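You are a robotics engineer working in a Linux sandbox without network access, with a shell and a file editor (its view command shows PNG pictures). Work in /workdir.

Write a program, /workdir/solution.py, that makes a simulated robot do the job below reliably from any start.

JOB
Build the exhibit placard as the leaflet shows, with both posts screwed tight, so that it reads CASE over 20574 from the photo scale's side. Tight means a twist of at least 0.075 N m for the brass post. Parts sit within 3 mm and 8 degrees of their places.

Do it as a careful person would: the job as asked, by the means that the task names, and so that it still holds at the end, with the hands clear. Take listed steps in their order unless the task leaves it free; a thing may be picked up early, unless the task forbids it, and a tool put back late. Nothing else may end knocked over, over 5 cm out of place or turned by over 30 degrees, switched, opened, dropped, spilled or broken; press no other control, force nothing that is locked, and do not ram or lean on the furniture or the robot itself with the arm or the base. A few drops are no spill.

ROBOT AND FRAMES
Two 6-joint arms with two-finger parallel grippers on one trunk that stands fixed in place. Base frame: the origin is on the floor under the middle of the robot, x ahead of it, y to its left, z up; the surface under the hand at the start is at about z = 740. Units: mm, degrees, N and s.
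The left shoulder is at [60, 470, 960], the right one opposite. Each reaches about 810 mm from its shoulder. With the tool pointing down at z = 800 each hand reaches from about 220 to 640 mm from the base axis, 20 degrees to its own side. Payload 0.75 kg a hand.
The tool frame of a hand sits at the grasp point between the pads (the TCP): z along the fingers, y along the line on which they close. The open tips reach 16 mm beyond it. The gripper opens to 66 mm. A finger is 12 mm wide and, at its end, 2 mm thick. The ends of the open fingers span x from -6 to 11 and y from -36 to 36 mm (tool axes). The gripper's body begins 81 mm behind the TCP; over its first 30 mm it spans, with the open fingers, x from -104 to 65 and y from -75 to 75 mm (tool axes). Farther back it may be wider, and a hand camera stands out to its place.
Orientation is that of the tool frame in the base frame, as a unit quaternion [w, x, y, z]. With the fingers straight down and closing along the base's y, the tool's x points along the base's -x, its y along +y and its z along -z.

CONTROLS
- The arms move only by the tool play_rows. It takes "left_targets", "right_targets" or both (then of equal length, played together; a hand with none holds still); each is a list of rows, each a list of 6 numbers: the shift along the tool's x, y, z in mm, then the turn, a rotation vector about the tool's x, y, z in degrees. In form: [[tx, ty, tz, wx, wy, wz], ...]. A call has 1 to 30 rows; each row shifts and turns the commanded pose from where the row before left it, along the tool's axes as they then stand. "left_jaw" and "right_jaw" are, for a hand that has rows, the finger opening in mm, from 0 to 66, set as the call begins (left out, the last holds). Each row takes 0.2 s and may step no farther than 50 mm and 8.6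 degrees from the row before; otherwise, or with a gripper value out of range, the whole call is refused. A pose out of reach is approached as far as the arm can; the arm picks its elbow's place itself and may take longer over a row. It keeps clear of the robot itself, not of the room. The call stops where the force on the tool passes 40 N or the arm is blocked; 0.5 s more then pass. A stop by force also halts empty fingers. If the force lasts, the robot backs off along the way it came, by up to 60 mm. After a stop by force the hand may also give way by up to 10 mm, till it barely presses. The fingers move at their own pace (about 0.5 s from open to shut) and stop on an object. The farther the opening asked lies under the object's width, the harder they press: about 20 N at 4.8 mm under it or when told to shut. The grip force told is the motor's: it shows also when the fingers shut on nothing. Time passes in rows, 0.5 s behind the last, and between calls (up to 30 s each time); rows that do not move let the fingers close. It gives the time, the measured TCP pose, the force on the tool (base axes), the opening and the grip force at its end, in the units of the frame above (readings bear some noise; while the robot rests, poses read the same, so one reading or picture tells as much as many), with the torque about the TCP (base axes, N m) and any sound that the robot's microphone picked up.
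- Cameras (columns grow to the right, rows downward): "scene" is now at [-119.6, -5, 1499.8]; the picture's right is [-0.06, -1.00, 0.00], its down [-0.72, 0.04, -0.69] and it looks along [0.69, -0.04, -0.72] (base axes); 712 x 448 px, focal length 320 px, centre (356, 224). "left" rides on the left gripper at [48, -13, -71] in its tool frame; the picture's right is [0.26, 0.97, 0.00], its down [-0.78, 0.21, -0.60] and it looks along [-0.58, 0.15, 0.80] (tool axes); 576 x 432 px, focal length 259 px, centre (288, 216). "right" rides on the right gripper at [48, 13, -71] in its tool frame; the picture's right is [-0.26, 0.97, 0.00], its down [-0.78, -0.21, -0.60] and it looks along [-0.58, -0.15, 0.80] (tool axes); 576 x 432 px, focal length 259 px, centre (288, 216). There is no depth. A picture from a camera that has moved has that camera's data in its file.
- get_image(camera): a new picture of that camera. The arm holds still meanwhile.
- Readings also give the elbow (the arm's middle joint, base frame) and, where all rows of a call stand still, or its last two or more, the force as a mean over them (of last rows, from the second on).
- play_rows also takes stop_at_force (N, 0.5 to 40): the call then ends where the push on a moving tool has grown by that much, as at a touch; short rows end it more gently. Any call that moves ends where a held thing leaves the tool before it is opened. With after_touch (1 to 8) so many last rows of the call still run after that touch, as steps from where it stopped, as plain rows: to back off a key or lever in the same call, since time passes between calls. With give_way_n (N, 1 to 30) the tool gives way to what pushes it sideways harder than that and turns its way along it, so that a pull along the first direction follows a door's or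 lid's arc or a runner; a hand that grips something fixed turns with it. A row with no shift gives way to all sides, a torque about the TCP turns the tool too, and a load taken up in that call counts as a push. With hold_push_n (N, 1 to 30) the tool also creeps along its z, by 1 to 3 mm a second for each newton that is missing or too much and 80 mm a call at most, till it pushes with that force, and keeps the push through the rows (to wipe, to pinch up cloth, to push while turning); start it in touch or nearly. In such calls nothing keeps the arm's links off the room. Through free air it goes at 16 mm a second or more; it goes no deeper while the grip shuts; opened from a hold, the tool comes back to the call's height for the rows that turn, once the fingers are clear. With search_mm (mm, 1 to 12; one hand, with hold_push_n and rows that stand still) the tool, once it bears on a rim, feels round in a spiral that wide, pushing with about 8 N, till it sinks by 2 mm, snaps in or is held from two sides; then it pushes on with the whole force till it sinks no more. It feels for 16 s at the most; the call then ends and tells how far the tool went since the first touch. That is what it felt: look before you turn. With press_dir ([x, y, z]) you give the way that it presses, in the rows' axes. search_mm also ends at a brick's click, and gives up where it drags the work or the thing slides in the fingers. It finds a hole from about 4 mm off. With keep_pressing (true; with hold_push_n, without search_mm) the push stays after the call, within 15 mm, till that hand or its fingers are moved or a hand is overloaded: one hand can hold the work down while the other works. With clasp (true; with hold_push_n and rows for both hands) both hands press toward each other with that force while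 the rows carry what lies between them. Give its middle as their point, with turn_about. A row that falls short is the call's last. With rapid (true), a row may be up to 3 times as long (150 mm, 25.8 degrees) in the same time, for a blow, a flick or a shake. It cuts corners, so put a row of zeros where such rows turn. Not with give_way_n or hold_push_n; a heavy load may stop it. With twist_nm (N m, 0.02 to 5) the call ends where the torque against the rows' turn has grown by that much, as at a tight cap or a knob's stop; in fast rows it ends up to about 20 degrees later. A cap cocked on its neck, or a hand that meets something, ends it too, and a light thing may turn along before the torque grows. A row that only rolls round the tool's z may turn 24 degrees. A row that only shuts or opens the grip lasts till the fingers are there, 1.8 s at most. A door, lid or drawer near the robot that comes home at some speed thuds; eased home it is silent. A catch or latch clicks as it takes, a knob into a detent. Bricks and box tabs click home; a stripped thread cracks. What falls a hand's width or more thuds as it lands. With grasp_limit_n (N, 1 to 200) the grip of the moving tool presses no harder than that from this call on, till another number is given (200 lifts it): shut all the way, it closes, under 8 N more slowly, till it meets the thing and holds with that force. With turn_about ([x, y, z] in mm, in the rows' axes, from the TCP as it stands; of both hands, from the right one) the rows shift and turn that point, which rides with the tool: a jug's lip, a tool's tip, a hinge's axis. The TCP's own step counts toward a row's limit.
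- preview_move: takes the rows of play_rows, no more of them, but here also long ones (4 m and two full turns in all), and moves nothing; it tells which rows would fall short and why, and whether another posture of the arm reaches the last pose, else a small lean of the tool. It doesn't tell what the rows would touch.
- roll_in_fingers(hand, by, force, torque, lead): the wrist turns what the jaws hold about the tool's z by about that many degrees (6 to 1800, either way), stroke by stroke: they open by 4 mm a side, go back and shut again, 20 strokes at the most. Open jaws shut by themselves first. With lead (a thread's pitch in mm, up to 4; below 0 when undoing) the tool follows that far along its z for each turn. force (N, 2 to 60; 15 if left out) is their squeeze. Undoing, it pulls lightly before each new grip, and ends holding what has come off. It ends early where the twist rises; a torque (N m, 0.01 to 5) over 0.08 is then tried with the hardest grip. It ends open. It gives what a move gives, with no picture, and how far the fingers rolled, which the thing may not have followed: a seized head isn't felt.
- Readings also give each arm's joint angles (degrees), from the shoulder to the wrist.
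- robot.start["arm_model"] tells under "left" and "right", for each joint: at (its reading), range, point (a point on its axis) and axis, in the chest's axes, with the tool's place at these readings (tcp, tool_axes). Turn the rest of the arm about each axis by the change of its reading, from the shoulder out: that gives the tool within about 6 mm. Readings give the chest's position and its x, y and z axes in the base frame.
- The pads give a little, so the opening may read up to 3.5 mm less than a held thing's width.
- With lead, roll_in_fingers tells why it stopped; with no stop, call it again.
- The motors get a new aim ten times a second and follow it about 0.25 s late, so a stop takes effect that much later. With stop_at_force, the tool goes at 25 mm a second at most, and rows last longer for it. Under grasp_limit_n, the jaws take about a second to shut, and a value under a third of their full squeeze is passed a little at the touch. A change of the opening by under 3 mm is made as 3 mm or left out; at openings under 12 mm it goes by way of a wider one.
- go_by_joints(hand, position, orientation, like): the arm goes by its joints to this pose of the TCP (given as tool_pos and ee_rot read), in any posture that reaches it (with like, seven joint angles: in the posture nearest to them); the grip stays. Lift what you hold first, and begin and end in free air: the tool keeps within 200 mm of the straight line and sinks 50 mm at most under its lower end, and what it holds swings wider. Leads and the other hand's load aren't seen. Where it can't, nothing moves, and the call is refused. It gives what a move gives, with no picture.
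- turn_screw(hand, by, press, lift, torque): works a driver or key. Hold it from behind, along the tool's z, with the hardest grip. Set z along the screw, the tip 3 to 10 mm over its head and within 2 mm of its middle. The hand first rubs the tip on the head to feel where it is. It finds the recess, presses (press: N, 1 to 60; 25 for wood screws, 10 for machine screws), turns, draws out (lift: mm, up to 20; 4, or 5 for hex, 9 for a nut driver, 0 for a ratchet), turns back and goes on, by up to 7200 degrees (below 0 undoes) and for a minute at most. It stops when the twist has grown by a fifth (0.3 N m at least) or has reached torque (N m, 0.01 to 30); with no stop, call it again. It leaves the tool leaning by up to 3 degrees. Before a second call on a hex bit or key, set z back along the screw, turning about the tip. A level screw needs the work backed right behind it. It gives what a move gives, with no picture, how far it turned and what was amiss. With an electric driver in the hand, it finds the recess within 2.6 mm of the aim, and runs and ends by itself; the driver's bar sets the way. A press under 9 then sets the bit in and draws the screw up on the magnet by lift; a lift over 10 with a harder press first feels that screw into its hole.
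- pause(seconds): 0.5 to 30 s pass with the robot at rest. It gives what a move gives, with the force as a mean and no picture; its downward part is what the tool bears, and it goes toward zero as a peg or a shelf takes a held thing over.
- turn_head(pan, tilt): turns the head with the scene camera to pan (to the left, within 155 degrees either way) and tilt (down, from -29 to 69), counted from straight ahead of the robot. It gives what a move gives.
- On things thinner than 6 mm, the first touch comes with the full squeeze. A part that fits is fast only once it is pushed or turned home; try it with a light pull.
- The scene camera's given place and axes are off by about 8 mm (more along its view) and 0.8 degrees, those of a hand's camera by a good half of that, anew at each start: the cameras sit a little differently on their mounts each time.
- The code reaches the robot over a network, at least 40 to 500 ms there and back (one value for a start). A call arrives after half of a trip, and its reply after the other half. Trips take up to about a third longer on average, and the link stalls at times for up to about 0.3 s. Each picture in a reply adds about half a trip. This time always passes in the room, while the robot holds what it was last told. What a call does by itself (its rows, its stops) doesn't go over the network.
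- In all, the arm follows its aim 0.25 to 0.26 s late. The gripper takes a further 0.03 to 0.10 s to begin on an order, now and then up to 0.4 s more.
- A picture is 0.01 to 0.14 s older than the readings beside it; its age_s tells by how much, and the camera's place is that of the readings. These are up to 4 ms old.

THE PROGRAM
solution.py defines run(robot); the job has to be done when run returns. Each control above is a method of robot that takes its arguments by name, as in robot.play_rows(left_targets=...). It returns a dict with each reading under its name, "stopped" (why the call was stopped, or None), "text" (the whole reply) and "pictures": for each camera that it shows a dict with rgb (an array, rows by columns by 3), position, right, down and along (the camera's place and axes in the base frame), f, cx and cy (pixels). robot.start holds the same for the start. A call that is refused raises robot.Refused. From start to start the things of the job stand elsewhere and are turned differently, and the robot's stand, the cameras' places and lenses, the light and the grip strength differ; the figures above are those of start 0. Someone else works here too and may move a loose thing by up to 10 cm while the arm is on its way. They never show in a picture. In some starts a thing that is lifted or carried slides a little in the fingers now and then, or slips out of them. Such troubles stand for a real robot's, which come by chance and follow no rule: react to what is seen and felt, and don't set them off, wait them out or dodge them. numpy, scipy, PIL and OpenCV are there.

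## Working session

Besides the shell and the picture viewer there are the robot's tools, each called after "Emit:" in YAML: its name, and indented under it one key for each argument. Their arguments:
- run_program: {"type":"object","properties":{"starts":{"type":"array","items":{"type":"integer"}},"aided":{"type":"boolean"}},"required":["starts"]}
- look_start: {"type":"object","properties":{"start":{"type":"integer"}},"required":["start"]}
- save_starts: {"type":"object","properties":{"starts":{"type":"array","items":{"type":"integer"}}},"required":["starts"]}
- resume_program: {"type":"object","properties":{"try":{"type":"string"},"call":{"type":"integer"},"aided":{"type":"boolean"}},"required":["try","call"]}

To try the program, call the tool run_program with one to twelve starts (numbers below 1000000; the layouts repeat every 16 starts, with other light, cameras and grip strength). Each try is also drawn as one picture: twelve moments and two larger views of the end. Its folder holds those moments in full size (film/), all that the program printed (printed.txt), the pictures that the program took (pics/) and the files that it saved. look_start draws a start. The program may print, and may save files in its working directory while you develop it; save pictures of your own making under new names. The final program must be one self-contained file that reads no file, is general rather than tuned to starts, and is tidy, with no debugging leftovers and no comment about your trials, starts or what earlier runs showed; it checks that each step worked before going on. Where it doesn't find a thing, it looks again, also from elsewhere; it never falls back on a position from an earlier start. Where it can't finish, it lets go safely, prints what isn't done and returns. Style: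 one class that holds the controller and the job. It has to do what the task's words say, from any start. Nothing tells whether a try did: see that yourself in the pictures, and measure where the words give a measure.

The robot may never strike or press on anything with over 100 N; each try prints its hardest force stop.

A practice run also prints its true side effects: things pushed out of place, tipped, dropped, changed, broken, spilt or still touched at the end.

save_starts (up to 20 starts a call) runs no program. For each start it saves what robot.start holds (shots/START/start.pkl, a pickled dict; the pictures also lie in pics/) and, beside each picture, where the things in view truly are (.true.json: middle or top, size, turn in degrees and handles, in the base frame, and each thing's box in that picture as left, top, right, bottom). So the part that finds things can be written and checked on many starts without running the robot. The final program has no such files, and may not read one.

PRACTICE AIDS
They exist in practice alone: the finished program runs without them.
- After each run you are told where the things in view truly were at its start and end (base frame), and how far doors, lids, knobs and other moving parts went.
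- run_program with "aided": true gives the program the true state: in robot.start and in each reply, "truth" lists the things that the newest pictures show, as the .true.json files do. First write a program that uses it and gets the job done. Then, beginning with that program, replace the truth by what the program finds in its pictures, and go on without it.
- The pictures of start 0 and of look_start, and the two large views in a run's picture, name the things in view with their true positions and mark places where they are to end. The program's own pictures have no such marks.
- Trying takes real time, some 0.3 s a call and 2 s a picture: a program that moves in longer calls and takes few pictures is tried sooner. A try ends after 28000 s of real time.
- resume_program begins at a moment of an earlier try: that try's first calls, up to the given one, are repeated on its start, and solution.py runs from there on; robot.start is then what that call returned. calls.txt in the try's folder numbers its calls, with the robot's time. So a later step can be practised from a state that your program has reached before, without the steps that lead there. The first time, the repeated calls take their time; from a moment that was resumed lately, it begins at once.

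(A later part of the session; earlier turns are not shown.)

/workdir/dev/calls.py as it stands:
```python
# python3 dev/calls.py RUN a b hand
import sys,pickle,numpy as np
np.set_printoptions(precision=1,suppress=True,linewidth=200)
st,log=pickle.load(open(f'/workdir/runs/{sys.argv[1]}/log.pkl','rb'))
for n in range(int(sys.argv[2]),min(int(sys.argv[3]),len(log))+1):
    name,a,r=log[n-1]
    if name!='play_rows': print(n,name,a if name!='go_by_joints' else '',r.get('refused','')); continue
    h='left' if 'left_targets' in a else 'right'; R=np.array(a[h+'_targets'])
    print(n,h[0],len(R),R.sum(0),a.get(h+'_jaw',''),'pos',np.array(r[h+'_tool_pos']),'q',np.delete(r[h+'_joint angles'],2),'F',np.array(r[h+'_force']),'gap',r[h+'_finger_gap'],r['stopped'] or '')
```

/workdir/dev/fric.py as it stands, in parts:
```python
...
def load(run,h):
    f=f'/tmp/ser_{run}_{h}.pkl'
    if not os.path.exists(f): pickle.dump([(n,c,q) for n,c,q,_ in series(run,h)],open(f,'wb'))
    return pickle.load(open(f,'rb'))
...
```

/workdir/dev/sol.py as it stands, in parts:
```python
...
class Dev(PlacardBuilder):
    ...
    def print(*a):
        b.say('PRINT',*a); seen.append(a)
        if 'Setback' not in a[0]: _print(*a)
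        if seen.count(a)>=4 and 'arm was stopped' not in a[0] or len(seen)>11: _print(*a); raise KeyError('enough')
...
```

```bash
cd /workdir; cat src/j_steps*; cat dev/devlib.py dev/e13.py dev/brief.sh
```

```text
    # ------------------------------------------------------------ the steps

    @staticmethod
    def seat(parent, T, depth, hover=0):
        """A place on a part. What goes there is brought to the height `hover`, and enters by `depth`."""
        return Record(parent=parent, T=T, depth=depth, hover=max(hover, depth + HOVER), watchers=[])

    def bring(self, arm, seat):
        """Carries the held part to its seat. A bar hides that from the hand, so it halts short for a look."""
        self.park(self.other(arm))
        arm.synced = False
        if arm.held.kind in BARS:
            self.travel(arm, self.over(arm, seat, seat.hover + 8, (0, -60)))
            self.check_hold(arm, seat)
        self.travel(arm, self.over(arm, seat, seat.hover))
        self.check_hold(arm, seat)
        if arm.held.kind in TILES:
            self.settle(arm, self.over(arm, seat, seat.hover), arm.held.link.value[:3, 3], within=2.5, tries=2)
            self.line(arm, self.over(arm, seat, seat.depth + HOVER), step=6)

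    def insert(self, arm, seat):
        """Puts the held part into its seat, trying afresh whenever it lands on the rim."""
        part, aim = arm.held, np.zeros(2)
        self.bring(arm, seat)
        for attempt in range(11):
            if attempt == (0 if part.kind == "post" else 4):
                self.line(arm, self.over(arm, seat, seat.depth + 10))
                self.watch(arm, seat)
            scatter = self.rng.normal(size=2) * min(attempt // 3, 3) * .4
            if self.peck(arm, seat, aim + scatter) < min(seat.depth / 2, 3.5):
                return
            aim = np.clip(aim - .5 * (self.offset(part, seat)[:2] - scatter), -2, 2)
        self.line(arm, self.over(arm, seat, seat.hover), step=6)
        raise Setback("the %s doesn't go into its place" % part.kind)

    def draw_forward(self, arm, seat):
        """Slides the scale's front edge up to the frame, so that its back edge has room to drop in."""
        for pull in (2.5, 4, 5.5):
            if self.offset(arm.held, seat)[1] > -.5:
                self.line(arm, self.over(arm, seat, -3, (0, -pull)), step=2, free=False)
                self.check_hold(arm, seat)

    def tuck(self, scale, seat):
        """Wipes a scale that rests on the frame's back bar forward with the fingertips, till it drops in."""
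        entry, around = self.entry(scale, seat), self.obstacles([], [scale])
        hold = min(self.holds(scale, entry, around, around), key=lambda hold: hold.give)
        arm, tool = hold.arm, pose((entry.T @ hold.spin @ hold.grip)[:3, :3]) @ shift(-4, 0, -17.5)

        def tips_at(y, z):
            return self.where(self.base) @ seat.T @ shift(0, y, z) @ tool

        self.park(self.other(arm))
        self.travel(arm, tips_at(-20, 70), OPEN)
        self.relocate(self.picture(arm), self.base)
        self.line(arm, tips_at(2, 26), jaw=0)
        self.settle(arm, tips_at(2, 24), within=1.2)
        for y, z in ((2, 13), (-7, 11), (-20, 70)):
            self.line(arm, tips_at(y, z), step=3, free=False)
        self.attach(scale, self.base, seat.T, [1.5, 1.5, 1.5, 6, 1, .6])

    def sits(self, part, seat):
        """Whether a part, as last measured, is home in its seat."""
        T = self.where(seat.parent) @ seat.T
        gaps = [abs(untwist(inv(T @ spin) @ self.where(part))) for spin in part.shape.spins]
        gap = min(gaps, key=lambda gap: gap[5])
        height = self.offset(part, seat)[2] + gap[4] * RAD * part.shape.solid[1][0, 0] * .9
        return norm(gap[:2]) < 5 and height < (3 if part.kind in ("post", "scale") else 4.5) and gap[3:].max() < 8

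    def confirm(self, part, seat, arm=None):
        """Checks that a part is in its seat: with the hand that just let it go, and if need be with more looks."""
        part.placed = bool(arm and self.track(self.picture(arm), part, .5)) and self.sits(part, seat)
        for side in (-130, -50):
            if part.placed:
                return
            view = self.look(self.middle(part), [part, self.base], part.shape.nearness, (30, 65),
                             [heading(self.where(self.base)) + side], 35)
            if view:
                self.relocate(view, self.base)
                self.loosen(part.link, [3, 3, 3, 5, 2, 2])
                part.found = self.track(view, part, .5) is not False
            part.placed = part.found and self.sits(part, seat)
        if not part.placed:
            part.turned, part.astray = 0, part.kind in TILES
            self.stand_at(part, self.where(part), [2, 2, 2, 3, 3, 3])
            raise Setback("the %s isn't in its place" % part.kind)

    def put(self, part, seat):
        """Fetches a part and leaves it in its seat."""
        entry, part.placed = self.entry(part, seat), False
        arm = self.fetch(part, entry)
        if part.kind in TILES:
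            place = part.place
            self.read_row(part.kind)
            if part.place != place or part.flip:
                self.stow(arm)
                raise Setback("the tile was misread")
        self.insert(arm, entry)
        if part.kind == "scale":
            self.draw_forward(arm, entry)
        self.let_go(arm, seat.parent)
        if part.kind == "scale":
            self.attach(part, seat.parent, seat.T, [1.5, 1.5, 1.5, 6, 1, .6])
        self.confirm(part, seat, arm)

    def plan_stroke(self, post, seat):
        """The arm, and its tool poses from the seat, for the longest stroke round a post with the least lean."""
        angles, around = np.arange(0, 720, 8), self.obstacles([], [post])
        for lean in (0, 4, 7, 10, 13, 16):
            options = []
            for arm, sign in itertools.product(self.arms.values(), (1, -1)):
                tools = shift(z=82) @ turn(Z, -angles) @ turn(Y, sign * lean) @ DOWN
                q = self.joints_for(arm, self.where(seat.parent) @ seat.T @ tools)
                good = (joint_room(q) > 0) & (self.room(arm, q, 30, around, 10.) > 4)
                good[1:] &= abs(np.diff(q[:, 5])) < 90
                options += [(arm, tools[run[1:]]) for run in np.split(np.arange(len(angles)), np.flatnonzero(~good))]
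            arm, tools = max(options, key=lambda option: len(option[1]))
            if len(tools) > 9:
                return arm, tools
        raise Setback("the post's top is out of reach")

    def wind(self, arm, seat, tools, width, **options):
        """One stroke round a post of that width, or with open jaws. Gives the angle and the twist, or None at a stop."""
        for _ in range(4):
            self.loosen(seat.parent.link, [.4, .4, 0, 0, 0, .15])
            self.relocate(self.picture(arm), seat.parent, .55)
            poses, zero = self.where(seat.parent) @ seat.T @ tools, arm.zero.value
            self.line(arm, poses[0], step=8)
            if self.settle(arm, poses[0], np.zeros(3), within=.9, tries=3) > 2.5:
                self.settle(arm, poses[0], np.zeros(3), within=2, tries=3)
            self.relax(arm)
            self.set_jaw(arm, 0 if width else 30, 4)
            if not width or abs(arm.gap - width) < 2.5:
                break
            self.set_jaw(arm, 30, 3)
        else:
            raise Setback("the fingers missed the post")
        # The stroke aims a little down, so that it never draws the post out of its thread.
        path = inverse(forward(arm.q + zero) @ inv(poses[0]) @ shift(z=-2) @ poses[1:]) - zero
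        done = self.follow(arm, path, rest=0, free=False, **options)
        torque = self.reading[arm.hand + "_ft_torque"][2] if done else None
        reached = norm(untwist(inv(poses) @ self.where(arm))[:, 3:]).argmin()
        self.set_jaw(arm, 30, 3)
        self.follow(arm, self.joints_for(arm, poses[reached::-1]), free=False)
        return reached * norm(untwist(inv(poses[0]) @ poses[1])[3:]), torque

    def screw(self, post, seat):
        """Runs an entered post down by its shaft, then tightens it by its collar, where the grip gives more twist."""
        arm, shaft = self.plan_stroke(post, seat)
        collar = turn(Z, -np.arange(0, 41, 4)) @ shift(z=-27) @ shaft[0] @ shift(-3)
        self.park(self.other(arm))
        self.travel(arm, self.within_reach(arm, self.where(seat.parent) @ seat.T @ shift(z=72) @ shaft[0]), 40)
        self.relocate(self.picture(arm), seat.parent, .55)
        self.line(arm, self.where(seat.parent) @ seat.T @ shaft[0])
        for more in (0, 360, 720):
            torque = 0
            while post.turned < more + (1350 if torque is None else 2100):
                turned, torque = self.wind(arm, seat, shaft, 11, twist_nm=.05)
                post.turned += max(turned, 50)
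            # A stroke with open jaws tells how much of the twist that is read is the wrist's own friction.
            friction, twists = self.wind(arm, seat, collar, 0)[1] or 0, []
            while len(twists) < 3 or len(twists) < 6 and sorted(twists)[-2] < TIGHT:
                twists.append((self.wind(arm, seat, collar, 15.3)[1] or 0) - friction)
            post.twist = max(post.twist, sorted(twists)[-2], .001)
            if post.twist >= TIGHT:
                break
        self.line(arm, self.within_reach(arm, shift(z=100) @ self.where(arm)))
        self.attach(post, seat.parent, seat.T @ shift(z=-THREAD), [.2, .2, 1, .3, .3, .1])

    def entry(self, part, seat):
        """Where a part is let go. The hand must lean away from the title, so the scale goes in by its front edge."""
        tilted = shift(0, -10, 0) @ turn(X, SCALE_ROLL) @ shift(0, 12, 0) if part.kind == "scale" else np.eye(4)
        return self.seat(seat.parent, seat.T @ tilted, seat.depth, OVER_TILES * (part.kind in TILES))

    def early_moves(self, tasks):
        """Yields holds that bring forward the parts which the growing placard would put out of reach."""
        for task in tasks:
            before = [other for other in tasks if other.step <= task.step and other is not task]
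            if task.part.kind == "post" or task.part.parent or not before:
                continue
            built = [moved(self.where(other.seat.parent) @ other.seat.T, other.part.shape.solid) for other in before]
            later = joined([self.obstacles([], [other.part for other in before + [task]])] + built)
            seat = self.entry(task.part, task.seat)
            cost = min(hold.take for hold in self.holds(task.part, seat, later, later))
            try:
                hold = self.plan(task.part, seat, later=later) if cost > 4.5 else None
            except Setback:
                continue
            if hold and hold.take < cost - 1:
                yield task.part, hold

    def ease(self, task, but=None):
        """The least cost of taking a task's part and of giving it to its seat, were another part not there."""
        around = self.obstacles([], [task.part, but])
        holds = self.holds(task.part, self.entry(task.part, task.seat), around, around)
        return min(hold.take for hold in holds) + min(hold.give for hold in holds)

    def make_room(self, task, tasks):
        """Moves aside the loose parts that lie on a task's seat or keep the hands from it."""
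        seat = self.where(task.seat.parent) @ task.seat.T
        frames, halves = moved(shift(z=np.array([0., 30]))[:, None] @ seat, task.part.shape.solid)
        spots, cost = np.array([self.middle(task.part), seat[:3, 3]]), self.ease(task)
        for other in tasks:
            if other is task or other.part.parent or other.part.shape is SHAPES["post"]:
                continue
            blocks = clearance(frames, halves, moved(self.where(other.part), other.part.shape.solid)).min() < 1
            near = cost > AWKWARD and norm(spots - self.middle(other.part)).min() < 260
            if blocks or near and self.ease(task, but=other.part) < cost - 3:
                hold = self.plan(other.part, self.entry(other.part, other.seat), later=ROOM,
                                 avoid=(pose(place=spots), np.full((2, 3), 150.)))
                self.pick(other.part, hold)
                self.set_down(hold.arm, hold.station)
                cost = self.ease(task)

    # ------------------------------------------------------------ the job

    def on_base(self, part):
        return apply(inv(self.where(self.base)), self.where(part)[:3, 3])

    def tasks(self):
        """The leaflet's steps, with each part's seat."""
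        rail_foot, title_foot = PLATE + SHOULDER - 2 * THREAD, PLATE + POST - 2 * THREAD - SOCKET
        rail, title, scale = (self.every(kind)[0] for kind in BARS)

        def rightness(post):
            x, y, z = self.on_base(post)
            return x if norm([abs(x) - HOLE, y - ROW, z - PLATE]) < 15 else x / 1000

        posts = sorted(self.every("post"), key=rightness)
        steps = [[(post, side * HOLE, ROW, PLATE - THREAD, THREAD) for post, side in zip(posts, (-1, 1))],
                 [(tile, PITCH * (tile.place - 2), ROW, PLATE - SLOT, SLOT) for tile in self.read_row("number")],
                 [(rail, 0, ROW, rail_foot, POST - SHOULDER)],
                 [(tile, PITCH * (tile.place - 1.5), ROW, rail_foot + 18 - SLOT, SLOT) for tile in self.read_row("letter")],
                 [(title, 0, ROW, title_foot, SOCKET)], [(scale, 0, FRAME, PLATE, 4)]]
        tasks = [Record(step=step, part=part, seat=self.seat(self.base, shift(x, y, z), depth))
                 for step, rows in enumerate(steps) for part, x, y, z, depth in rows]
        for task in tasks:
            if task.part.kind == "letter" and rail.placed:
                facing = turn(Z, 180 * (rail.link.value[0, 0] < 0))
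                task.seat.parent, task.seat.T = rail, facing @ shift(0, -ROW, -rail_foot) @ task.seat.T
        return tasks

    def open_tasks(self):
        return [task for task in self.tasks() if not task.part.placed or task.part.kind == "post" and not task.part.twist]

    def do(self, part, seat):
        """Does what is still to be done for one part."""
        part.failures += 1
        if not hasattr(part.parent, "hand") and self.sits(part, seat):
            self.attach(part, seat.parent, inv(self.where(seat.parent)) @ self.where(part), np.ones(6))
            self.confirm(part, seat)
        elif part.kind == "scale" and not part.parent and norm(self.on_base(part) - seat.T[:3, 3]) < 8:
            self.tuck(part, seat)
            self.confirm(part, seat)
        else:
            self.put(part, seat)
        if part.kind == "post":
            self.screw(part, seat)

    def work(self):
        """Does the open tasks, step by step. Within a step, one that is hard to get at waits for the others."""
        cleared = None
        while self.open_tasks():
            tasks = self.open_tasks()
            due = [task for task in tasks if task.step == tasks[0].step]
            # After a setback a part gets one more try from the hand; then it is set down and taken afresh.
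            begun = [task for task in due if hasattr(task.part.parent, "hand") and task.part.failures % 2]
            if begun:
                self.do(begun[0].part, begun[0].seat)
                continue
            for arm in self.arms.values():
                self.stow(arm)
            covered = {"rail": "number", "title": "letter"}.get(due[0].part.kind)
            if covered and not due[0].part.failures:
                self.check_row(covered)
            if due[0].step != cleared:
                cleared = due[0].step
                for part, hold in self.early_moves(tasks):
                    self.pick(part, hold)
                    self.set_down(hold.arm, hold.station)
            task = min(due, key=lambda task: (task.part.failures, max(self.ease(task), AWKWARD)))
            self.make_room(task, tasks)
            self.do(task.part, task.seat)

    def review(self, kinds):
        """Looks at the placard from the front. Gives the tasks, for those kinds of part, that don't seem done."""
        parts = [part for part in self.parts if part.kind in kinds]
        verdicts = {id(part): set() for part in parts}
        for x in (-80, 80):
            near = [part for part in parts if self.on_base(part)[0] * x > -800]
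            middle = apply(self.where(self.base), [x, 0, np.mean([self.on_base(part)[2] for part in near]) + 25])
            view = self.look(middle, near, (170, 230), (25, 45), [heading(self.where(self.base)) - 90], 25)
            for part in near if view and self.relocate(view, self.base) else ():
                self.loosen(part.link, [1, 1, 1, 2, 1, .3])
                verdicts[id(part)].add(self.track(view, part, .5))
        return [task for task in self.tasks() if task.part.kind in kinds and (
            verdicts[id(task.part)] - {None} == {False} or not self.sits(task.part, task.seat)
            or task.part.kind in TILES and task.part.flip)]

    def check_row(self, kind):
        """Reads a row of tiles before it is covered. A tile that is wrong there is to be done again."""
        wrong = [task for task in self.review([kind]) if task.part.failures < 4]
        for task in wrong:
            task.part.placed = False
            self.stand_at(task.part, self.where(task.part), [1, 1, 1, 2, 2, 2])
        if wrong:
            raise Setback("the row of %ss doesn't read right" % kind)

    def recover(self):
        """After a setback, notes what has slipped out and draws the hands back."""
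        self.upset, self.unseen = True, boxes()
        for arm in self.arms.values():
            part = arm.held
            if part and arm.gap < 6:
                self.attach(part, None, self.where(part), np.zeros(6))
                arm.held, part.found = None, False
            if arm.held:
                self.line(arm, self.within_reach(arm, shift(z=100) @ self.where(arm)))
                self.check_hold(arm, swing=35)
            elif self.room(arm, arm.q[None], arm.gap)[0] < 20:
                self.set_jaw(arm, min(max(arm.gap + RELEASE, 30), OPEN))
                self.line(arm, self.within_reach(arm, self.where(arm) @ shift(z=-55)))

    def finish(self):
        """Sets down whatever is still held, and draws both hands clear."""
        for arm in self.arms.values():
            try:
                self.stow(arm)
                self.park(arm)
            except (Setback, self.robot.Refused) as trouble:
                print("The %s hand isn't clear: %s." % (arm.hand, trouble))

    def build(self):
        amiss = []
        for attempt in range(16):
            try:
                if attempt:
                    self.recover()
                if not self.base.measured:
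                    self.calibrate()
                self.survey()
                self.work()
                amiss = ["a %s isn't seen in its place" % task.part.kind for task in self.review(TILES + BARS)]
                break
            except (Setback, self.robot.Refused) as trouble:
                print("Setback: %s." % trouble)
        amiss += ["the %s isn't fitted" % task.part.kind for task in self.open_tasks()]
        amiss += ["a post may not be tight" for post in self.every("post") if post.placed and post.twist < TIGHT]
        self.finish()
        print("Not done: %s." % "; ".join(amiss) if amiss else "The placard is built.")


def run(robot):
    PlacardBuilder(robot).build()
# ======== development only
import pickle,traceback,time,sys
np.set_printoptions(precision=2,suppress=True,linewidth=160)
KIND={'placard base':'base','letter rail':'rail','title bar':'title','photo scale':'scale','brass post':'post','number tile':'number','letter tile':'letter','tile block':'block','leaflet':'leaflet'}
class Logged:
    def __init__(s,robot): s.robot=robot; s.start=robot.start; s.Refused=robot.Refused; s.log=[]; s.notes=[]; s.n=0
    def __getattr__(s,name):
        f=getattr(s.robot,name)
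        def g(**a):
            try: r=f(**a)
            except s.Refused as e: s.log.append((name,a,{'refused':str(e)})); s.notes.append((len(s.log),'REFUSED %s %s'%(name,e))); raise
            s.log.append((name,a,r))
            if 'text' in r and name!='get_image':
                extra=[l for l in r['text'].split('\n') if l.strip() and not any(l.startswith(k) for k in ('stops so far','clock','left_','right_','chest','head','truth','left joints','right joints'))]
                if extra: s.notes.append((len(s.log),'   <%s> '%name+' | '.join(extra)[:400]))
            return r
        return g
class Dev(PlacardBuilder):
    def __init__(s,robot):
        super().__init__(Logged(robot)); s.fits=[]; s.these=[]; s.lastfit=None; s.t0=time.process_time(); s.glyphs=[]
        for i,p in enumerate(s.parts): p.number=i
    def say(s,*a): s.robot.notes.append((len(s.robot.log),' '.join(str(np.round(x,2)) if isinstance(x,(float,np.ndarray,np.floating)) else str(x) for x in a)))
    def picture(s,arm=None):
        v=super().picture(arm); v.n=len(s.robot.log); return v
    def match(s,view,T,edges,cover):
        f=super().match(view,T,edges,cover); s.lastfit=f; s.these.append(f)
        if f: s.fits.append(dict(n=view.n,uv=f.uv,agrees=f.agrees,share=f.share,T=T@twist(f.change),kind=getattr(s,'tracking',None),f=view.f,centre=view.centre))
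        return f
    def track(s,view,part,*a,**k):
        s.tracking=part.kind; s.these=[]; s.loosened=False
        r=super().track(view,part,*a,**k); s.tracking=None
        if r is not None: s.say('   track',view.arm.hand[0] if view.arm else 's',part.kind,part.number,r,'STRAYED' if s.loosened else '',*[('%.2f n%d s%.0f %s'%(f.share,f.count,f.surprise,np.round(f.change,1)) if f else '-') for f in s.these])
        if len(s.these)>1 and s.these[1] and not s.loosened and r: s.fits.pop()
        elif len(s.these)>1 and s.these[0] and s.these[1]: s.fits.pop(-2)
        return r
    def loosen(s,*a,**k): s.loosened=True; super().loosen(*a,**k)
    def dump(s):
        s.say('cpu',time.process_time()-s.t0,'clock',s.reading['clock'])
        pickle.dump((s.robot.start,s.robot.log),open('log.pkl','wb')); pickle.dump(s.fits,open('fits.pkl','wb')); pickle.dump(s.glyphs,open('glyphs.pkl','wb'))
        open('notes.txt','w').write(''.join('%d %s\n'%n for n in s.robot.notes))
    def dbg(s,view,tile,k,size,grey,likeness,contrast,weight): s.glyphs.append((getattr(view,'n',0),tile.number,k,size,grey,likeness,contrast,weight))
    def from_truth(s,truth,sig=(1,1,.2,.1,.1,1)):
        for t in truth:
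            k=KIND.get(t['name'])
            if k:
                p=[p for p in s.every(k) if not p.found][0]; p.found=p.measured=True
                s.attach(p,None,shift(t['centre'][0],t['centre'][1],t['foot_top_z'][0])@turn(Z,t['yaw']),(2,2,.5,2,2,.1) if k=='post' else sig)
    def of(s,kind): return [p for p in s.parts if p.kind==kind]
    def adopt(s,view,part,T,tumbled):
        super().adopt(view,part,T,tumbled); s.say('ADOPT',view.arm.hand[0] if view.arm else 's',part.kind,part.number,part.found,T[:3,3].round(),'%.0f %.0f'%(heading(T),tilt(T)),'TUMBLED' if tumbled else '',np.array(s.merit),'share %.2f'%(s.lastfit.share if s.lastfit else 0))
    def plan(s,part,seat,*a,**k):
        h=super().plan(part,seat,*a,**k); s.say('PLAN',part.kind,part.number,h.arm.hand,'w',h.width,'pad',apply(h.grip,PAD).round(),'lean %.0f off %.0f'%(np.degrees(np.arctan2(h.grip[2,0],-h.grip[2,2])),norm(untwist(inv(h.grip)@h.approach)[3:])),'take %.1f give %.1f'%(h.take,h.give),'' if h.station is None else 'station %s %.0f %.0f'%(h.station[:3,3].round(),heading(h.station),tilt(h.station))); return h
    def check(s,truth):
        out=[]; B=[t for t in truth if t['name']=='placard base']; W=shift(*B[0]['centre'][:2],740)@turn(Z,B[0]['yaw'])@inv(s.where(s.base)) if B and s.base.found else np.eye(4)
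        for p in s.parts:
            if not p.found: out.append('no-'+p.kind); continue
            T=[t for t in truth if KIND.get(t['name'])==p.kind]
            if not T or p.kind=='leaflet': continue
            c=apply(W,s.middle(p))[:2]; t=min(T,key=lambda t:norm(c-t['centre'][:2])); d=norm(c-t['centre'][:2]); a=(heading(s.where(p))-t['yaw']+180)%360-180
            if p.kind not in TILES+('base',) or not p.measured: a=(a+90)%180-90
            if d>(6 if p.measured else 16) or abs(a)>(5 if p.measured else 30) and p.kind!='post': out.append('BAD-%s%d(%.0f,%.0f)'%(p.kind,p.number,d,a))
        return out
def guarded(robot,f):
    b=Dev(robot)
    try: f(b)
    except Exception: b.say(traceback.format_exc()); sys.stdout.write(traceback.format_exc()[-120:])
    finally: b.dump()
def status(b,arm,tag):
    r=b.reading; h=arm.hand
    b.say(tag,'t',r['clock'],'F',r[h+'_force'],'T',r[h+'_ft_torque'],'gap',arm.gap,r[h+'_grasp_force'])
def truth(b,name,near):
    T=[t for t in b.robot.log[-1][2].get('truth',[]) if t['name']==name]
    if T: t=min(T,key=lambda t:norm(np.array(t['centre'])-near)); b.say('   truth',{k:v for k,v in t.items() if k not in('box','name','size')})
def tr(b,part):
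    T=[t for t in b.robot.log[-1][2].get('truth',[]) if KIND.get(t['name'])==part.kind]
    if T:
        W=b.where(part); c=apply(W,part.shape.solid[0][0,:3,3]); t=min(T,key=lambda t:norm(np.array(t['centre'])-c)); b.say('   truth',t['centre'],'yaw',t['yaw'],'tilt',t['tilt'],t['foot_top_z'],'est',c,'%.0f %.0f'%(heading(W),tilt(W)))
def _peck(s,arm,seat,aim):
    h=PlacardBuilder.peck(s,arm,seat,aim); tr(s,arm.held); s.say('PECK',arm.held.kind,'aim',np.array(aim,float),'hover',s.hov[:3],'felt',s.felt[:3],'seen',s.offset(arm.held,seat),'F',arm.force); return h
def _lower(s,arm,seat,*a,**k):
    s.hov=s.offset(arm.held,seat); h=PlacardBuilder.lower(s,arm,seat,*a,**k); s.felt=s.offset(arm.held,seat); return h
Dev.peck=_peck; Dev.lower=_lower
# lets three parts fall on their first lift or carry
_print=print
def _pick(s,part,hold):
    key=(part.kind,sum(p.placed for p in s.every(part.kind)))
    if key in s.drops and not hasattr(part.parent,'hand'): s.armed=s.drops.pop(key)
    s.say('>> pick',part.kind,part.number); PlacardBuilder.pick(s,part,hold)
def _command(s,arm,targets,jaw=None,**o):
    if s.armed is not None and arm.held and jaw is None:
        if len(targets)>s.armed:
            k,s.armed=s.armed,None; part=arm.held
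            PlacardBuilder.command(s,arm,targets[:k+1]); s.say('DROP',part.kind,part.number,s.middle(part).round())
            s.set_jaw(arm,arm.width+9,3); s.set_jaw(arm,0,4); s.dropped=part
            arm.command,arm.way,arm.synced=s.read_tool(arm.hand),np.zeros(6),False
            return False
        s.armed-=len(targets)
    return PlacardBuilder.command(s,arm,targets,jaw,**o)
def _survey(s):
    s.say('>> survey','t=%.0f'%s.reading['clock']); n=len(s.robot.log)
    try: PlacardBuilder.survey(s)
    finally:
        if s.dropped:
            p=s.dropped; c=s.middle(p); T=[t for r in s.robot.log[n:] for t in r[2].get('truth',[]) if KIND.get(t['name'])==p.kind]
            t=min(T,key=lambda t:norm(c-t['centre']),default={}); s.say('FOUND',p.kind,p.found,c.round(),'%.0f %.0f'%(heading(s.where(p)),tilt(s.where(p))),'truth',t.get('centre'),t.get('yaw'),t.get('tilt'))
Dev.pick=_pick; Dev.command=_command; Dev.survey=_survey; Dev.armed=Dev.dropped=None
def exp(b):
    global print
    seen=[]; rng=np.random.default_rng(int(abs(b.reading['left_tool_pos'][0])*10+b.reading['pictures']['scene']['rgb'][::9,::9].sum()))
    kinds=['post','number','rail','letter','title','scale']
    b.drops={(k,int(rng.integers(COUNTS.get(k,1)))):int(rng.integers(5,26)) for k in rng.choice(kinds,3,replace=False,p=[.12,.27,.15,.22,.12,.12])}; b.say('DROPS',b.drops)
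    def print(*a):
        b.say('PRINT',*a); seen.append(a)
        if 'Setback' not in a[0]: _print(*a)
        if seen.count(a)>=4 and 'arm was stopped' not in a[0] or len(seen)>11: _print(*a); raise KeyError('enough')
    b.build()
def run(robot): guarded(robot,exp)
#!/bin/bash
# brief.sh RUN from to [width]
awk -v a=$2 -v b=$3 '$1>=a && $1<=b' runs/$1/notes.txt | cut -c1-${4:-170}
```

```bash
cd /workdir; ls runs | grep 024; for s in 55 56; do echo == $s; grep -E "DROP|FOUND|PRINT|PLAN" runs/024_start$s/notes.txt | cut -c1-150 | tail -32; done
```

```text
024_start48
024_start49
024_start50
024_start51
024_start52
024_start53
024_start55
024_start56
024_start57
024_start59
024_start60
024_start62
== 55
91 PLAN post 6 right w 16 pad [ 0.  0. 45.] lean -50 off 0 take 2.5 give 2.1 
245 PLAN post 7 right w 16 pad [ 0.  0. 45.] lean -30 off 0 take 1.8 give 0.4 
405 PLAN number 13 left w 12 pad [ 0.  0. 43.] lean -10 off 0 take 1.0 give 3.3 
436 PLAN number 12 left w 12 pad [ 0.  0. 38.] lean -10 off 0 take 0.0 give 1.2 
466 PLAN number 15 left w 12 pad [ 0.  0. 38.] lean -30 off 0 take 0.4 give 0.9 
495 PLAN number 14 left w 12 pad [ 0.  0. 38.] lean -40 off 0 take 0.8 give 2.3 
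505 DROP number 14 [372. 267. 877.]
507 PRINT Setback: the left arm was stopped on its way.
530 FOUND number True [444. 488. 760.] -49 90 truth [445.0, 487.0, 760.0] -119.0 90
530 PLAN number 16 left w 12 pad [ 0.  0. 38.] lean -20 off 0 take 0.7 give inf station [261. 127. 740.] 60 0
547 PLAN number 16 right w 12 pad [ 0.  0. 38.] lean -20 off 0 take 0.2 give 1.5 
578 PLAN number 14 left w 12 pad [ 0.  0. 38.] lean -50 off 13 take 1.5 give inf station [ 331. -186.  740.] 130 0
596 PLAN number 14 right w 12 pad [ 0.  0. 38.] lean -0 off 0 take 0.0 give 0.2 
632 PLAN rail 1 right w 24 pad [ 0.  0. 15.] lean -21 off 0 take 1.7 give 0.2 
682 PLAN letter 9 left w 12 pad [ 0.  0. 38.] lean -10 off 0 take 0.0 give 0.3 
714 PLAN letter 11 left w 12 pad [ 0.  0. 38.] lean -20 off 0 take 0.2 give 0.7 
741 PLAN letter 10 left w 12 pad [ 0.  0. 38.] lean -40 off 0 take 0.9 give 1.5 
769 PLAN letter 8 right w 12 pad [ 0.  0. 38.] lean -10 off 0 take 0.0 give 0.1 
780 DROP letter 8 [357. -38. 798.]
782 PRINT Setback: the letter has slipped out.
798 FOUND letter True [327. -43. 746.] 99 90 truth [329.0, -43.0, 746.0] 99.0 90
798 PLAN letter 8 right w 40 pad [-0. -9. 41.] lean -62 off 13 take 3.8 give inf station [292. -23. 740.] 31 0
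806 PRINT Setback: the grip on the letter failed.
820 FOUND letter True [327. -43. 746.] 99 90 truth [329.0, -43.0, 746.0] 99.0 90
820 PLAN letter 8 right w 40 pad [-0. -9. 41.] lean -62 off 13 take 3.8 give inf station [287.   1. 740.] 30 0
828 PRINT Setback: the grip on the letter failed.
842 FOUND letter True [327. -43. 746.] 99 90 truth [329.0, -43.0, 746.0] 99.0 90
842 PLAN letter 8 right w 40 pad [-0. -9. 41.] lean -62 off 13 take 3.8 give inf station [ 305. -177.  740.] -162 0
850 PRINT Setback: the grip on the letter failed.
864 FOUND letter True [327. -43. 746.] 99 90 truth [329.0, -43.0, 746.0] 99.0 90
864 PLAN letter 8 right w 40 pad [-0. -9. 41.] lean -62 off 13 take 3.8 give inf station [304.  38. 740.] 6 0
872 PRINT Setback: the grip on the letter failed.
== 56
334 PLAN number 16 left w 12 pad [ 0.  0. 38.] lean -20 off 13 take 1.5 give 0.3 
366 PLAN number 15 left w 12 pad [ 0.  0. 38.] lean -10 off 0 take 0.2 give 1.1 
394 PLAN number 13 left w 12 pad [ 0.  0. 38.] lean -0 off 0 take 0.3 give 0.0 
425 PLAN number 14 left w 12 pad [ 0.  0. 38.] lean -10 off 0 take 0.0 give 0.3 
454 PLAN number 12 left w 12 pad [ 0.  0. 38.] lean -20 off 0 take 0.2 give 0.9 
466 DROP number 12 [415. 224. 965.]
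468 PRINT Setback: the left arm was stopped on its way.
482 FOUND number True [458. 251. 755.] 158 107 truth [453.0, 254.0, 755.0] 158.0 107
482 PLAN title 2 right w 22 pad [22.  0. 25.] lean -35 off 12 take 6.8 give 1.7 station [ 578. -229.  740.] -83 0
482 PLAN number 12 left w 40 pad [ -0. -11.  21.] lean 110 off 0 take 3.9 give inf station [325. 339. 746.] 144 90
498 PLAN number 12 left w 40 pad [-0. -8. 42.] lean -55 off 0 take 3.5 give inf station [568. 299. 740.] -82 0
507 PRINT Setback: the grip on the number failed.
520 FOUND number True [311. 319. 746.] 144 90 truth [305.0, 321.0, 746.0] 144.0 90
520 PLAN title 2 right w 22 pad [22.  0. 25.] lean -35 off 12 take 6.8 give 1.7 station [ 590. -132.  740.] -99 0
520 PLAN number 12 left w 40 pad [-0. -8. 42.] lean -55 off 0 take 3.5 give inf station [304. 156. 740.] -24 0
522 PRINT Setback: the left arm was stopped on its way.
535 FOUND number True [311. 319. 746.] 144 90 truth [305.0, 321.0, 746.0] 144.0 90
535 PLAN title 2 right w 22 pad [22.  0. 25.] lean -35 off 12 take 6.8 give 1.7 station [ 588. -128.  740.] -102 0
535 PLAN number 12 left w 40 pad [-0. -8. 42.] lean -55 off 0 take 3.5 give inf station [292. 185. 740.] 167 0
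544 PRINT Setback: the grip on the number failed.
557 FOUND number True [311. 319. 746.] 144 90 truth [305.0, 321.0, 746.0] 144.0 90
557 PLAN title 2 right w 22 pad [22.  0. 25.] lean -35 off 12 take 6.8 give 1.7 station [ 345. -154.  740.] -88 0
557 PLAN number 12 left w 40 pad [-0. -8. 42.] lean -55 off 0 take 3.5 give inf station [520. 222. 740.] -152 0
566 PRINT Setback: the grip on the number failed.
580 FOUND number True [311. 319. 746.] 144 90 truth [305.0, 321.0, 746.0] 144.0 90
580 PLAN title 2 right w 22 pad [22.  0. 25.] lean -35 off 12 take 6.8 give 1.7 station [ 580. -240.  740.] -92 0
580 PLAN number 12 left w 40 pad [-0. -8. 42.] lean -55 off 0 take 3.5 give inf station [528. 230. 740.] -149 0
583 PRINT Setback: the left arm was stopped on its way.
597 FOUND number True [311. 319. 746.] 144 90 truth [305.0, 321.0, 746.0] 144.0 90
597 PLAN title 2 right w 22 pad [22.  0. 25.] lean -35 off 12 take 6.8 give 1.7 station [ 576. -255.  740.] -84 0
597 PLAN number 12 left w 40 pad [-0. -8. 42.] lean -55 off 0 take 3.5 give inf station [385. 518. 740.] 156 0
605 PRINT Setback: the grip on the number failed.
```

```bash
cd /workdir; dev/brief.sh 024_start55 796 808 220; python3 dev/calls.py 024_start55 798 808; python3 dev/show.py 024_start55 798-810 3 0.8
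```

```text
796    track r base 0 True  0.82 n142 s1 [ 0.1  0.6  0.7  0.1 -0.  -0. ]
798    track r number 12 True  1.00 n30 s0 [-0.4  0.6 -0.1  0.4  0.1  0. ]
798    track r base 0 True  0.79 n124 s0 [ 0.  -0.2  0.3 -0.1  0.  -0.1]
798    track r letter 8 True  1.00 n54 s0 [-0.1 -0.1  0.1 -0.   0.1  0. ]
798 FOUND letter True [327. -43. 746.] 99 90 truth [329.0, -43.0, 746.0] 99.0 90
798 PLAN letter 8 right w 40 pad [-0. -9. 41.] lean -62 off 13 take 3.8 give inf station [292. -23. 740.] 31 0
798 >> pick letter 8
800    track r letter 8 True  1.00 n90 s1 [-0.1 -0.8 -0.7 -0.1  0.1 -0. ]
801    <play_rows> right hand out of reach, approached as far as the arm can: row 3 (row 3: the arm would meet the robot's body; short by 9.0 mm and 0.0 degrees)
802    track r letter 8 True  0.94 n77 s0 [ 0.1 -0.9  0.2 -0.  -0.   0. ]
803    <play_rows> right hand out of reach, approached as far as the arm can: row 1 (row 1: the arm would meet the robot's body; short by 7.0 mm and 1.0 degrees)
804    <play_rows> right hand out of reach, approached as far as the arm can: row 1 (row 1: the arm would meet the robot's body; short by 10.0 mm and 1.0 degrees)
805    <play_rows> right hand out of reach, approached as far as the arm can: row 1 (row 1: the arm would meet the robot's body; short by 10.0 mm and 1.0 degrees)
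806 PRINT Setback: the grip on the letter failed.
808 >> survey t=1478
798 get_image {'camera': 'right'} 
799 r 10 [-107.    36.7 -106.    14.   -19.7    6.5] 66.0 pos [262.5 -41.  821.6] q [ 73.   25.6 108.9 -43.2  30.  -97.6] F [ 1.4  4.6 -2.8] gap 65.9 
800 get_image {'camera': 'right'} 
801 r 5 [-3.4  4.6 49.8 -0.5 -0.5  0.4]  pos [269.6 -36.8 801.7] q [ 72.2  29.  107.9 -46.4  27.6 -95.1] F [-1.9 -5.5  5. ] gap 65.9 
802 get_image {'camera': 'right'} 
803 r 7 [ 4.8 -1.1 41.2  0.7  0.3  0.8]  pos [270.2 -35.3 801.9] q [ 72.2  29.1 107.7 -46.4  27.6 -95. ] F [-2.7 -5.6  3.6] gap 65.9 
804 r 5 [ 3.6 -0.  40.7  0.7  0.2  0.8]  pos [270.3 -35.1 801.9] q [ 72.2  29.1 107.7 -46.4  27.6 -95. ] F [-2.6 -5.4  3.7] gap 65.9 
805 r 5 [ 3.5  0.1 40.6  0.7  0.2  0.8]  pos [270.4 -35.  802. ] q [ 72.2  29.1 107.6 -46.4  27.6 -95. ] F [-2.5 -6.2  3.6] gap 65.9 
806 r 5 [0. 0. 0. 0. 0. 0.] 0.0 pos [271.2 -35.  801.5] q [ 72.   29.3 107.3 -45.5  27.9 -95.7] F [-1.4 -4.   2.5] gap 0.0 
807 r 3 [0. 0. 0. 0. 0. 0.] 30.0 pos [271.4 -33.4 802.1] q [ 72.   29.3 107.2 -46.2  27.4 -95.3] F [-0.8 -2.   3.6] gap 30.1 
808 r 6 [ 11.2  -9.1 -64.8   1.3   1.5   0.4]  pos [252.6 -40.1 854.5] q [ 74.4  20.6 109.8 -41.   32.3 -98.9] F [ 1.6  4.6 -2.8] gap 30.1 
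[798, 800, 802]
```

View /workdir/v/a.png

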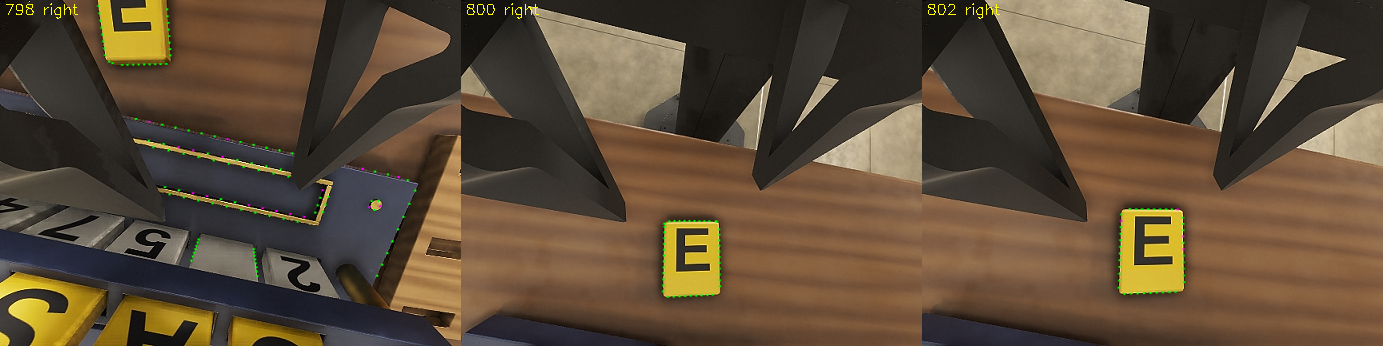

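```bash
cd /workdir; python3 - <<'E'
import pickle,numpy as np
np.set_printoptions(precision=2,suppress=True,linewidth=160)
g=pickle.load(open('runs/024_start55/glyphs.pkl','rb'))
for n,t,k,size,grey,l,c,w in g:
    if t==14: print(n,k,size,l,'%.2f %.2f'%(c,w))
E
dev/brief.sh 024_start55 507 532 150 | grep -E "number 14|ADOPT|PRINT"; dev/brief.sh 024_start56 498 508 220; python3 dev/calls.py 024_start56 499 508
```

```text
75 0 29 [ 0.26  0.1   0.08 -0.15  0.04] 0.11 1.00
75 0 8.6 [0.65 0.34 0.39 0.57 0.48] 1.21 0.90
75 1 8.6 [0.65 0.34 0.3  0.92 0.31] 1.21 0.90
75 2 29 [-0.03 -0.    0.11  0.36 -0.07] 0.22 1.00
512 1 29 [0.64 0.3  0.3  0.93 0.44] 1.70 1.00
512 3 29 [0.4  0.42 0.4  0.56 0.39] 1.50 1.00
514 0 29 [0.65 0.31 0.31 0.92 0.49] 1.69 1.00
514 2 29 [0.41 0.42 0.41 0.57 0.41] 1.55 1.00
517 0 29 [0.63 0.31 0.3  0.93 0.44] 1.73 1.00
517 2 29 [0.42 0.41 0.39 0.56 0.39] 1.66 1.00
520 2 8.6 [ 0.15  0.03  0.03  0.1  -0.15] 0.05 0.14
520 3 8.6 [ 0.03  0.03  0.02  0.26 -0.09] 0.05 0.14
600 0 8.6 [0.61 0.32 0.28 0.9  0.42] 1.97 0.78
600 1 8.6 [0.62 0.32 0.39 0.57 0.42] 1.97 0.78
602 0 8.6 [0.61 0.33 0.29 0.91 0.45] 1.66 1.00
602 1 8.6 [0.64 0.33 0.38 0.57 0.41] 1.66 1.00
628 0 8.6 [0.62 0.31 0.28 0.89 0.4 ] 1.76 0.88
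628 1 8.6 [0.62 0.31 0.38 0.58 0.42] 1.76 0.88
632 0 29 [0.64 0.33 0.3  0.85 0.42] 1.74 1.00
632 0 8.6 [0.59 0.29 0.26 0.91 0.53] 1.51 0.03
632 1 8.6 [0.63 0.29 0.36 0.58 0.33] 1.51 0.03
507 PRINT Setback: the left arm was stopped on its way.
510    track s number 14 True  0.90 n81 s3 [-1.6  1.5 -2.2  1.6 -0.3  3.1]
510 ADOPT s number 14 True [441. 484. 740.] -104 0  [0.94 0.94] share 0.90
512    track l number 14 True  1.00 n90 s0 [ 0.9 -0.8  0.2 -0.6 -0.1  0.2]
512 ADOPT l number 14 True [435. 464. 760.] 71 90  [0.54 0.96 0.97] share 1.00
514    track l number 14 True  1.00 n90 s0 [-0.8  0.5  1.   0.1 -0.  -0. ]
517    track l number 14 True  1.00 n86 s1 [-0.3  0.8  0.5  0.   0.1 -0.1]
520    track l number 14 True  1.00 n90 s1 [ 0.  -0.5 -0.4  0.3 -0.   0.2]
498 PLAN number 12 left w 40 pad [-0. -8. 42.] lean -55 off 0 take 3.5 give inf station [568. 299. 740.] -82 0
498 >> pick number 12
501    track l number 12 True  0.94 n85 s0 [ 0.5 -0.3 -0.9  0.  -0.   0. ]
502    <play_rows> left hand out of reach, approached as far as the arm can: row 1 (row 1: the arm would meet the robot's body; short by 13.0 mm and 1.0 degrees)
503    track l number 12 True  0.99 n89 s0 [-0.1 -0.  -0.   0.  -0.1  0. ]
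504    <play_rows> left hand out of reach, approached as far as the arm can: row 1 (row 1: the arm would meet the robot's body; short by 8.0 mm and 0.0 degrees)
505    <play_rows> left hand out of reach, approached as far as the arm can: row 1 (row 1: the arm would meet the robot's body; short by 11.0 mm and 0.0 degrees)
506    <play_rows> left hand out of reach, approached as far as the arm can: row 1 (row 1: the arm would meet the robot's body; short by 12.0 mm and 0.0 degrees)
507 PRINT Setback: the grip on the number failed.
499 l 20 [ 41.1  -2.7  29.3 -36.8  -6.5  96.2] 60.0 pos [273.8 324.3 797.3] q [ 41.4  17.6 127.  -11.3  55.1   1.8] F [-2.2  2.1  0.5] gap 60.1 
500 l 19 [-31.3   6.3 -37.  -29.5   9.3  71.1] 60.0 pos [277.5 275.6 815.2] q [ 63.2  19.4 126.2 -38.4  59.3 -35.3] F [-0.4  2.3  1.2] gap 60.1 
501 get_image {'camera': 'left'} 
502 l 5 [-0.  -6.2 45.8  0.7  0.1  0.5]  pos [278.7 273.8 814.5] q [ 63.2  19.4 126.2 -38.7  58.8 -35.3] F [ 0.8 -0.9  1.7] gap 60.1 
503 get_image {'camera': 'left'} 
504 l 10 [-0.7 -4.3 66.1  0.5  0.1  0.7]  pos [278.6 273.9 814.3] q [ 63.2  19.4 126.2 -38.7  58.7 -35.3] F [ 0.6 -0.8  1.3] gap 60.1 
505 l 7 [-0.6 -4.1 65.9  0.5  0.1  0.7]  pos [278.5 274.  814.2] q [ 63.2  19.5 126.3 -38.7  58.7 -35.3] F [ 0.  -0.5  2.4] gap 60.1 
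506 l 7 [-0.6 -4.  65.8  0.4  0.1  0.5]  pos [278.5 274.1 814.2] q [ 63.2  19.5 126.3 -38.7  58.7 -35.3] F [-0.1 -1.1  1.7] gap 60.1 
507 l 5 [0. 0. 0. 0. 0. 0.] 0.0 pos [277.9 274.9 814.3] q [ 63.2  19.6 126.3 -38.6  59.  -35.4] F [0.  0.7 3.1] gap 0.0 
508 l 3 [0. 0. 0. 0. 0. 0.] 30.0 pos [277.6 275.1 814.1] q [ 63.2  19.6 126.2 -38.5  59.  -35.4] F [-0.7 -0.3  1.6] gap 30.1 
```

```bash
cd /workdir; python3 - <<'E'
import pickle,numpy as np
np.set_printoptions(precision=2,suppress=True,linewidth=160)
g=pickle.load(open('runs/024_start55/glyphs.pkl','rb'))
for n,t,k,size,grey,l,c,w in g:
    if t==12: print(n,t,k,size,l,'%.2f %.2f'%(c,w))
E
grep -E "number 12" runs/024_start55/notes.txt | cut -c1-130 | head -50
```

```text
47 12 0 29 [ 0.2   0.12  0.06 -0.19  0.1 ] 0.24 1.00
47 12 0 8.6 [0.43 0.9  0.63 0.36 0.25] 1.47 0.44
47 12 1 8.6 [0.43 0.9  0.63 0.38 0.28] 1.47 0.44
47 12 2 29 [-0.01  0.04  0.11  0.33 -0.04] 0.35 1.00
57 12 0 29 [ 0.16  0.11  0.06 -0.18  0.11] 0.23 1.00
57 12 0 8.6 [0.41 0.92 0.62 0.36 0.28] 1.60 0.60
57 12 1 8.6 [0.43 0.92 0.62 0.34 0.3 ] 1.60 0.60
57 12 2 29 [-0.02  0.03  0.08  0.36 -0.02] 0.31 1.00
59 12 0 29 [ 0.16  0.1   0.04 -0.19  0.11] 0.26 1.00
59 12 0 8.6 [0.4  0.9  0.61 0.36 0.3 ] 1.57 0.44
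59 12 1 8.6 [0.43 0.9  0.61 0.33 0.3 ] 1.57 0.44
59 12 2 29 [-0.02  0.02  0.08  0.37  0.02] 0.34 1.00
61 12 0 29 [ 0.18  0.11  0.06 -0.16  0.08] 0.25 1.00
61 12 0 8.6 [0.42 0.88 0.6  0.36 0.3 ] 1.45 0.40
61 12 1 8.6 [0.46 0.88 0.59 0.31 0.32] 1.45 0.40
61 12 2 29 [-0.01  0.05  0.1   0.34  0.01] 0.35 1.00
63 12 0 29 [ 0.15  0.13  0.09 -0.23  0.08] 0.26 1.00
63 12 0 8.6 [0.44 0.9  0.61 0.36 0.29] 1.41 0.47
63 12 1 8.6 [0.45 0.9  0.6  0.33 0.32] 1.41 0.47
63 12 2 29 [-0.05  0.04  0.1   0.33 -0.01] 0.38 1.00
67 12 0 29 [ 0.15  0.11  0.05 -0.23  0.1 ] 0.29 1.00
67 12 2 29 [-0.02  0.07  0.11  0.36  0.01] 0.37 1.00
69 12 0 29 [ 0.19  0.1   0.06 -0.18  0.09] 0.28 1.00
439 12 0 8.6 [0.48 0.94 0.66 0.39 0.25] 1.29 0.64
439 12 1 8.6 [0.48 0.94 0.66 0.41 0.28] 1.29 0.64
441 12 0 8.6 [0.48 0.95 0.69 0.37 0.24] 1.42 0.92
441 12 1 8.6 [0.5  0.95 0.67 0.42 0.28] 1.42 0.92
466 12 0 8.6 [0.46 0.91 0.65 0.37 0.25] 1.28 0.76
466 12 1 8.6 [0.48 0.91 0.65 0.4  0.29] 1.28 0.76
522 12 0 29 [ 0.18  0.04  0.   -0.19  0.16] 0.23 1.00
522 12 0 8.6 [0.45 0.91 0.63 0.36 0.29] 1.49 0.71
522 12 1 8.6 [0.45 0.91 0.62 0.32 0.31] 1.49 0.71
524 12 0 29 [ 0.11  0.03 -0.04 -0.28  0.02] 0.25 1.00
524 12 0 8.6 [0.47 0.94 0.65 0.38 0.26] 1.54 0.92
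524 12 1 8.6 [0.47 0.94 0.65 0.36 0.31] 1.54 0.92
526 12 0 29 [ 0.12  0.03 -0.04 -0.26  0.04] 0.23 1.00
526 12 0 8.6 [0.46 0.91 0.62 0.36 0.27] 1.38 0.52
526 12 1 8.6 [0.46 0.91 0.61 0.34 0.31] 1.38 0.52
528 12 0 29 [ 0.14  0.05 -0.01 -0.27  0.08] 0.37 1.00
528 12 0 8.6 [0.39 0.86 0.63 0.36 0.31] 1.47 0.20
528 12 1 8.6 [0.49 0.86 0.58 0.28 0.32] 1.47 0.20
530 12 0 29 [ 0.12  0.02 -0.04 -0.27  0.07] 0.27 1.00
530 12 0 8.6 [0.4  0.89 0.63 0.37 0.31] 1.47 0.27
530 12 1 8.6 [0.46 0.89 0.58 0.27 0.31] 1.47 0.27
630 12 0 29 [ 0.14  0.03 -0.03 -0.26  0.05] 0.30 1.00
798 12 0 29 [ 0.28  0.05  0.09  0.23 -0.16] 0.14 1.00
22    track s number 12 True  0.98 n88 s1 [ 0.8  0.8 -2.8  0.4  0.1 -1.2]
22 ADOPT s number 12 True [600. 237. 740.] -27 0  [0.93] share 0.98
45    track l number 12 True  1.00 n46 s1 [ 0.3 -0.6  0.5 -0.1  0.  -1.2]
47    track l number 12 True  1.00 n90 s0 [ 0.7  1.  -0.2  0.1 -0.  -0.6]
53    track l number 12 True  1.00 n29 s1 [ 0.2 -0.8  1.6  0.1  0.  -0.1]
57    track l number 12 True  0.99 n89 s1 [ 0.1 -0.8  0.3  0.1 -0.1 -0.1]
59    track l number 12 True  0.99 n89 s1 [ 0.2 -0.8  0.5  0.  -0.1 -0.1]
61    track l number 12 True  0.99 n89 s0 [ 0.  -0.5  0.4  0.   0.   0. ]
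63    track l number 12 True  1.00 n90 s0 [ 0.3 -0.3  0.1 -0.  -0.1 -0. ]
65    track l number 12 True  1.00 n65 s2 [ 0.3 -1.4  1.3  0.   0.1  0.1]
67    track l number 12 True  0.99 n78 s0 [-0.1 -0.4  0.4  0.1 -0.   0.1]
69    track l number 12 True  1.00 n72 s0 [ 0.1 -0.3  0.1  0.  -0.1  0. ]
436 PLAN number 12 left w 12 pad [ 0.  0. 38.] lean -10 off 0 take 0.0 give 1.2 
436 >> pick number 12
439    track l number 12 True  1.00 n90 s1 [-0.7 -0.3 -0.7 -0.1  0.1 -0.1]
441    track l number 12 True  1.00 n90 s0 [-0.  -0.  -0.1  0.1 -0.  -0.1]
445    track l number 12 True  1.00 n49 s1 [-0.4 -0.2 -0.1 -0.3  0.1  0.2]
448    track l number 12 True  1.00 n50 s1 [-0.3 -0.1  0.3 -0.1 -0.  -0.1]
451    track l number 12 True  1.00 n36 s0 [-0.1  0.   0.1  0.  -0.  -0. ]
466    track l number 12 True  1.00 n48 s0 [-0.1 -0.3  0.5 -0.1  0.2 -0.2]
522    track l number 12 True  1.00 n62 s0 [ 0.2  0.4 -0.1  0.1  0.   0.1]
524    track l number 12 True  1.00 n58 s0 [-0.   0.3  0.3 -0.  -0.   0.2]
526    track l number 12 True  1.00 n58 s0 [-0.2 -0.1  0.1  0.  -0.  -0. ]
528    track l number 12 True  0.97 n62 s0 [ 0.  -0.4  0.6  0.   0.  -0. ]
530    track l number 12 True  0.97 n60 s0 [-0.  -0.5  0.3  0.   0.   0. ]
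630    track r number 12 True  0.95 n59 s0 [-0.1  0.2 -0.4  0.1  0.1  0. ]
798    track r number 12 True  1.00 n30 s0 [-0.4  0.6 -0.1  0.4  0.1  0. ]
```

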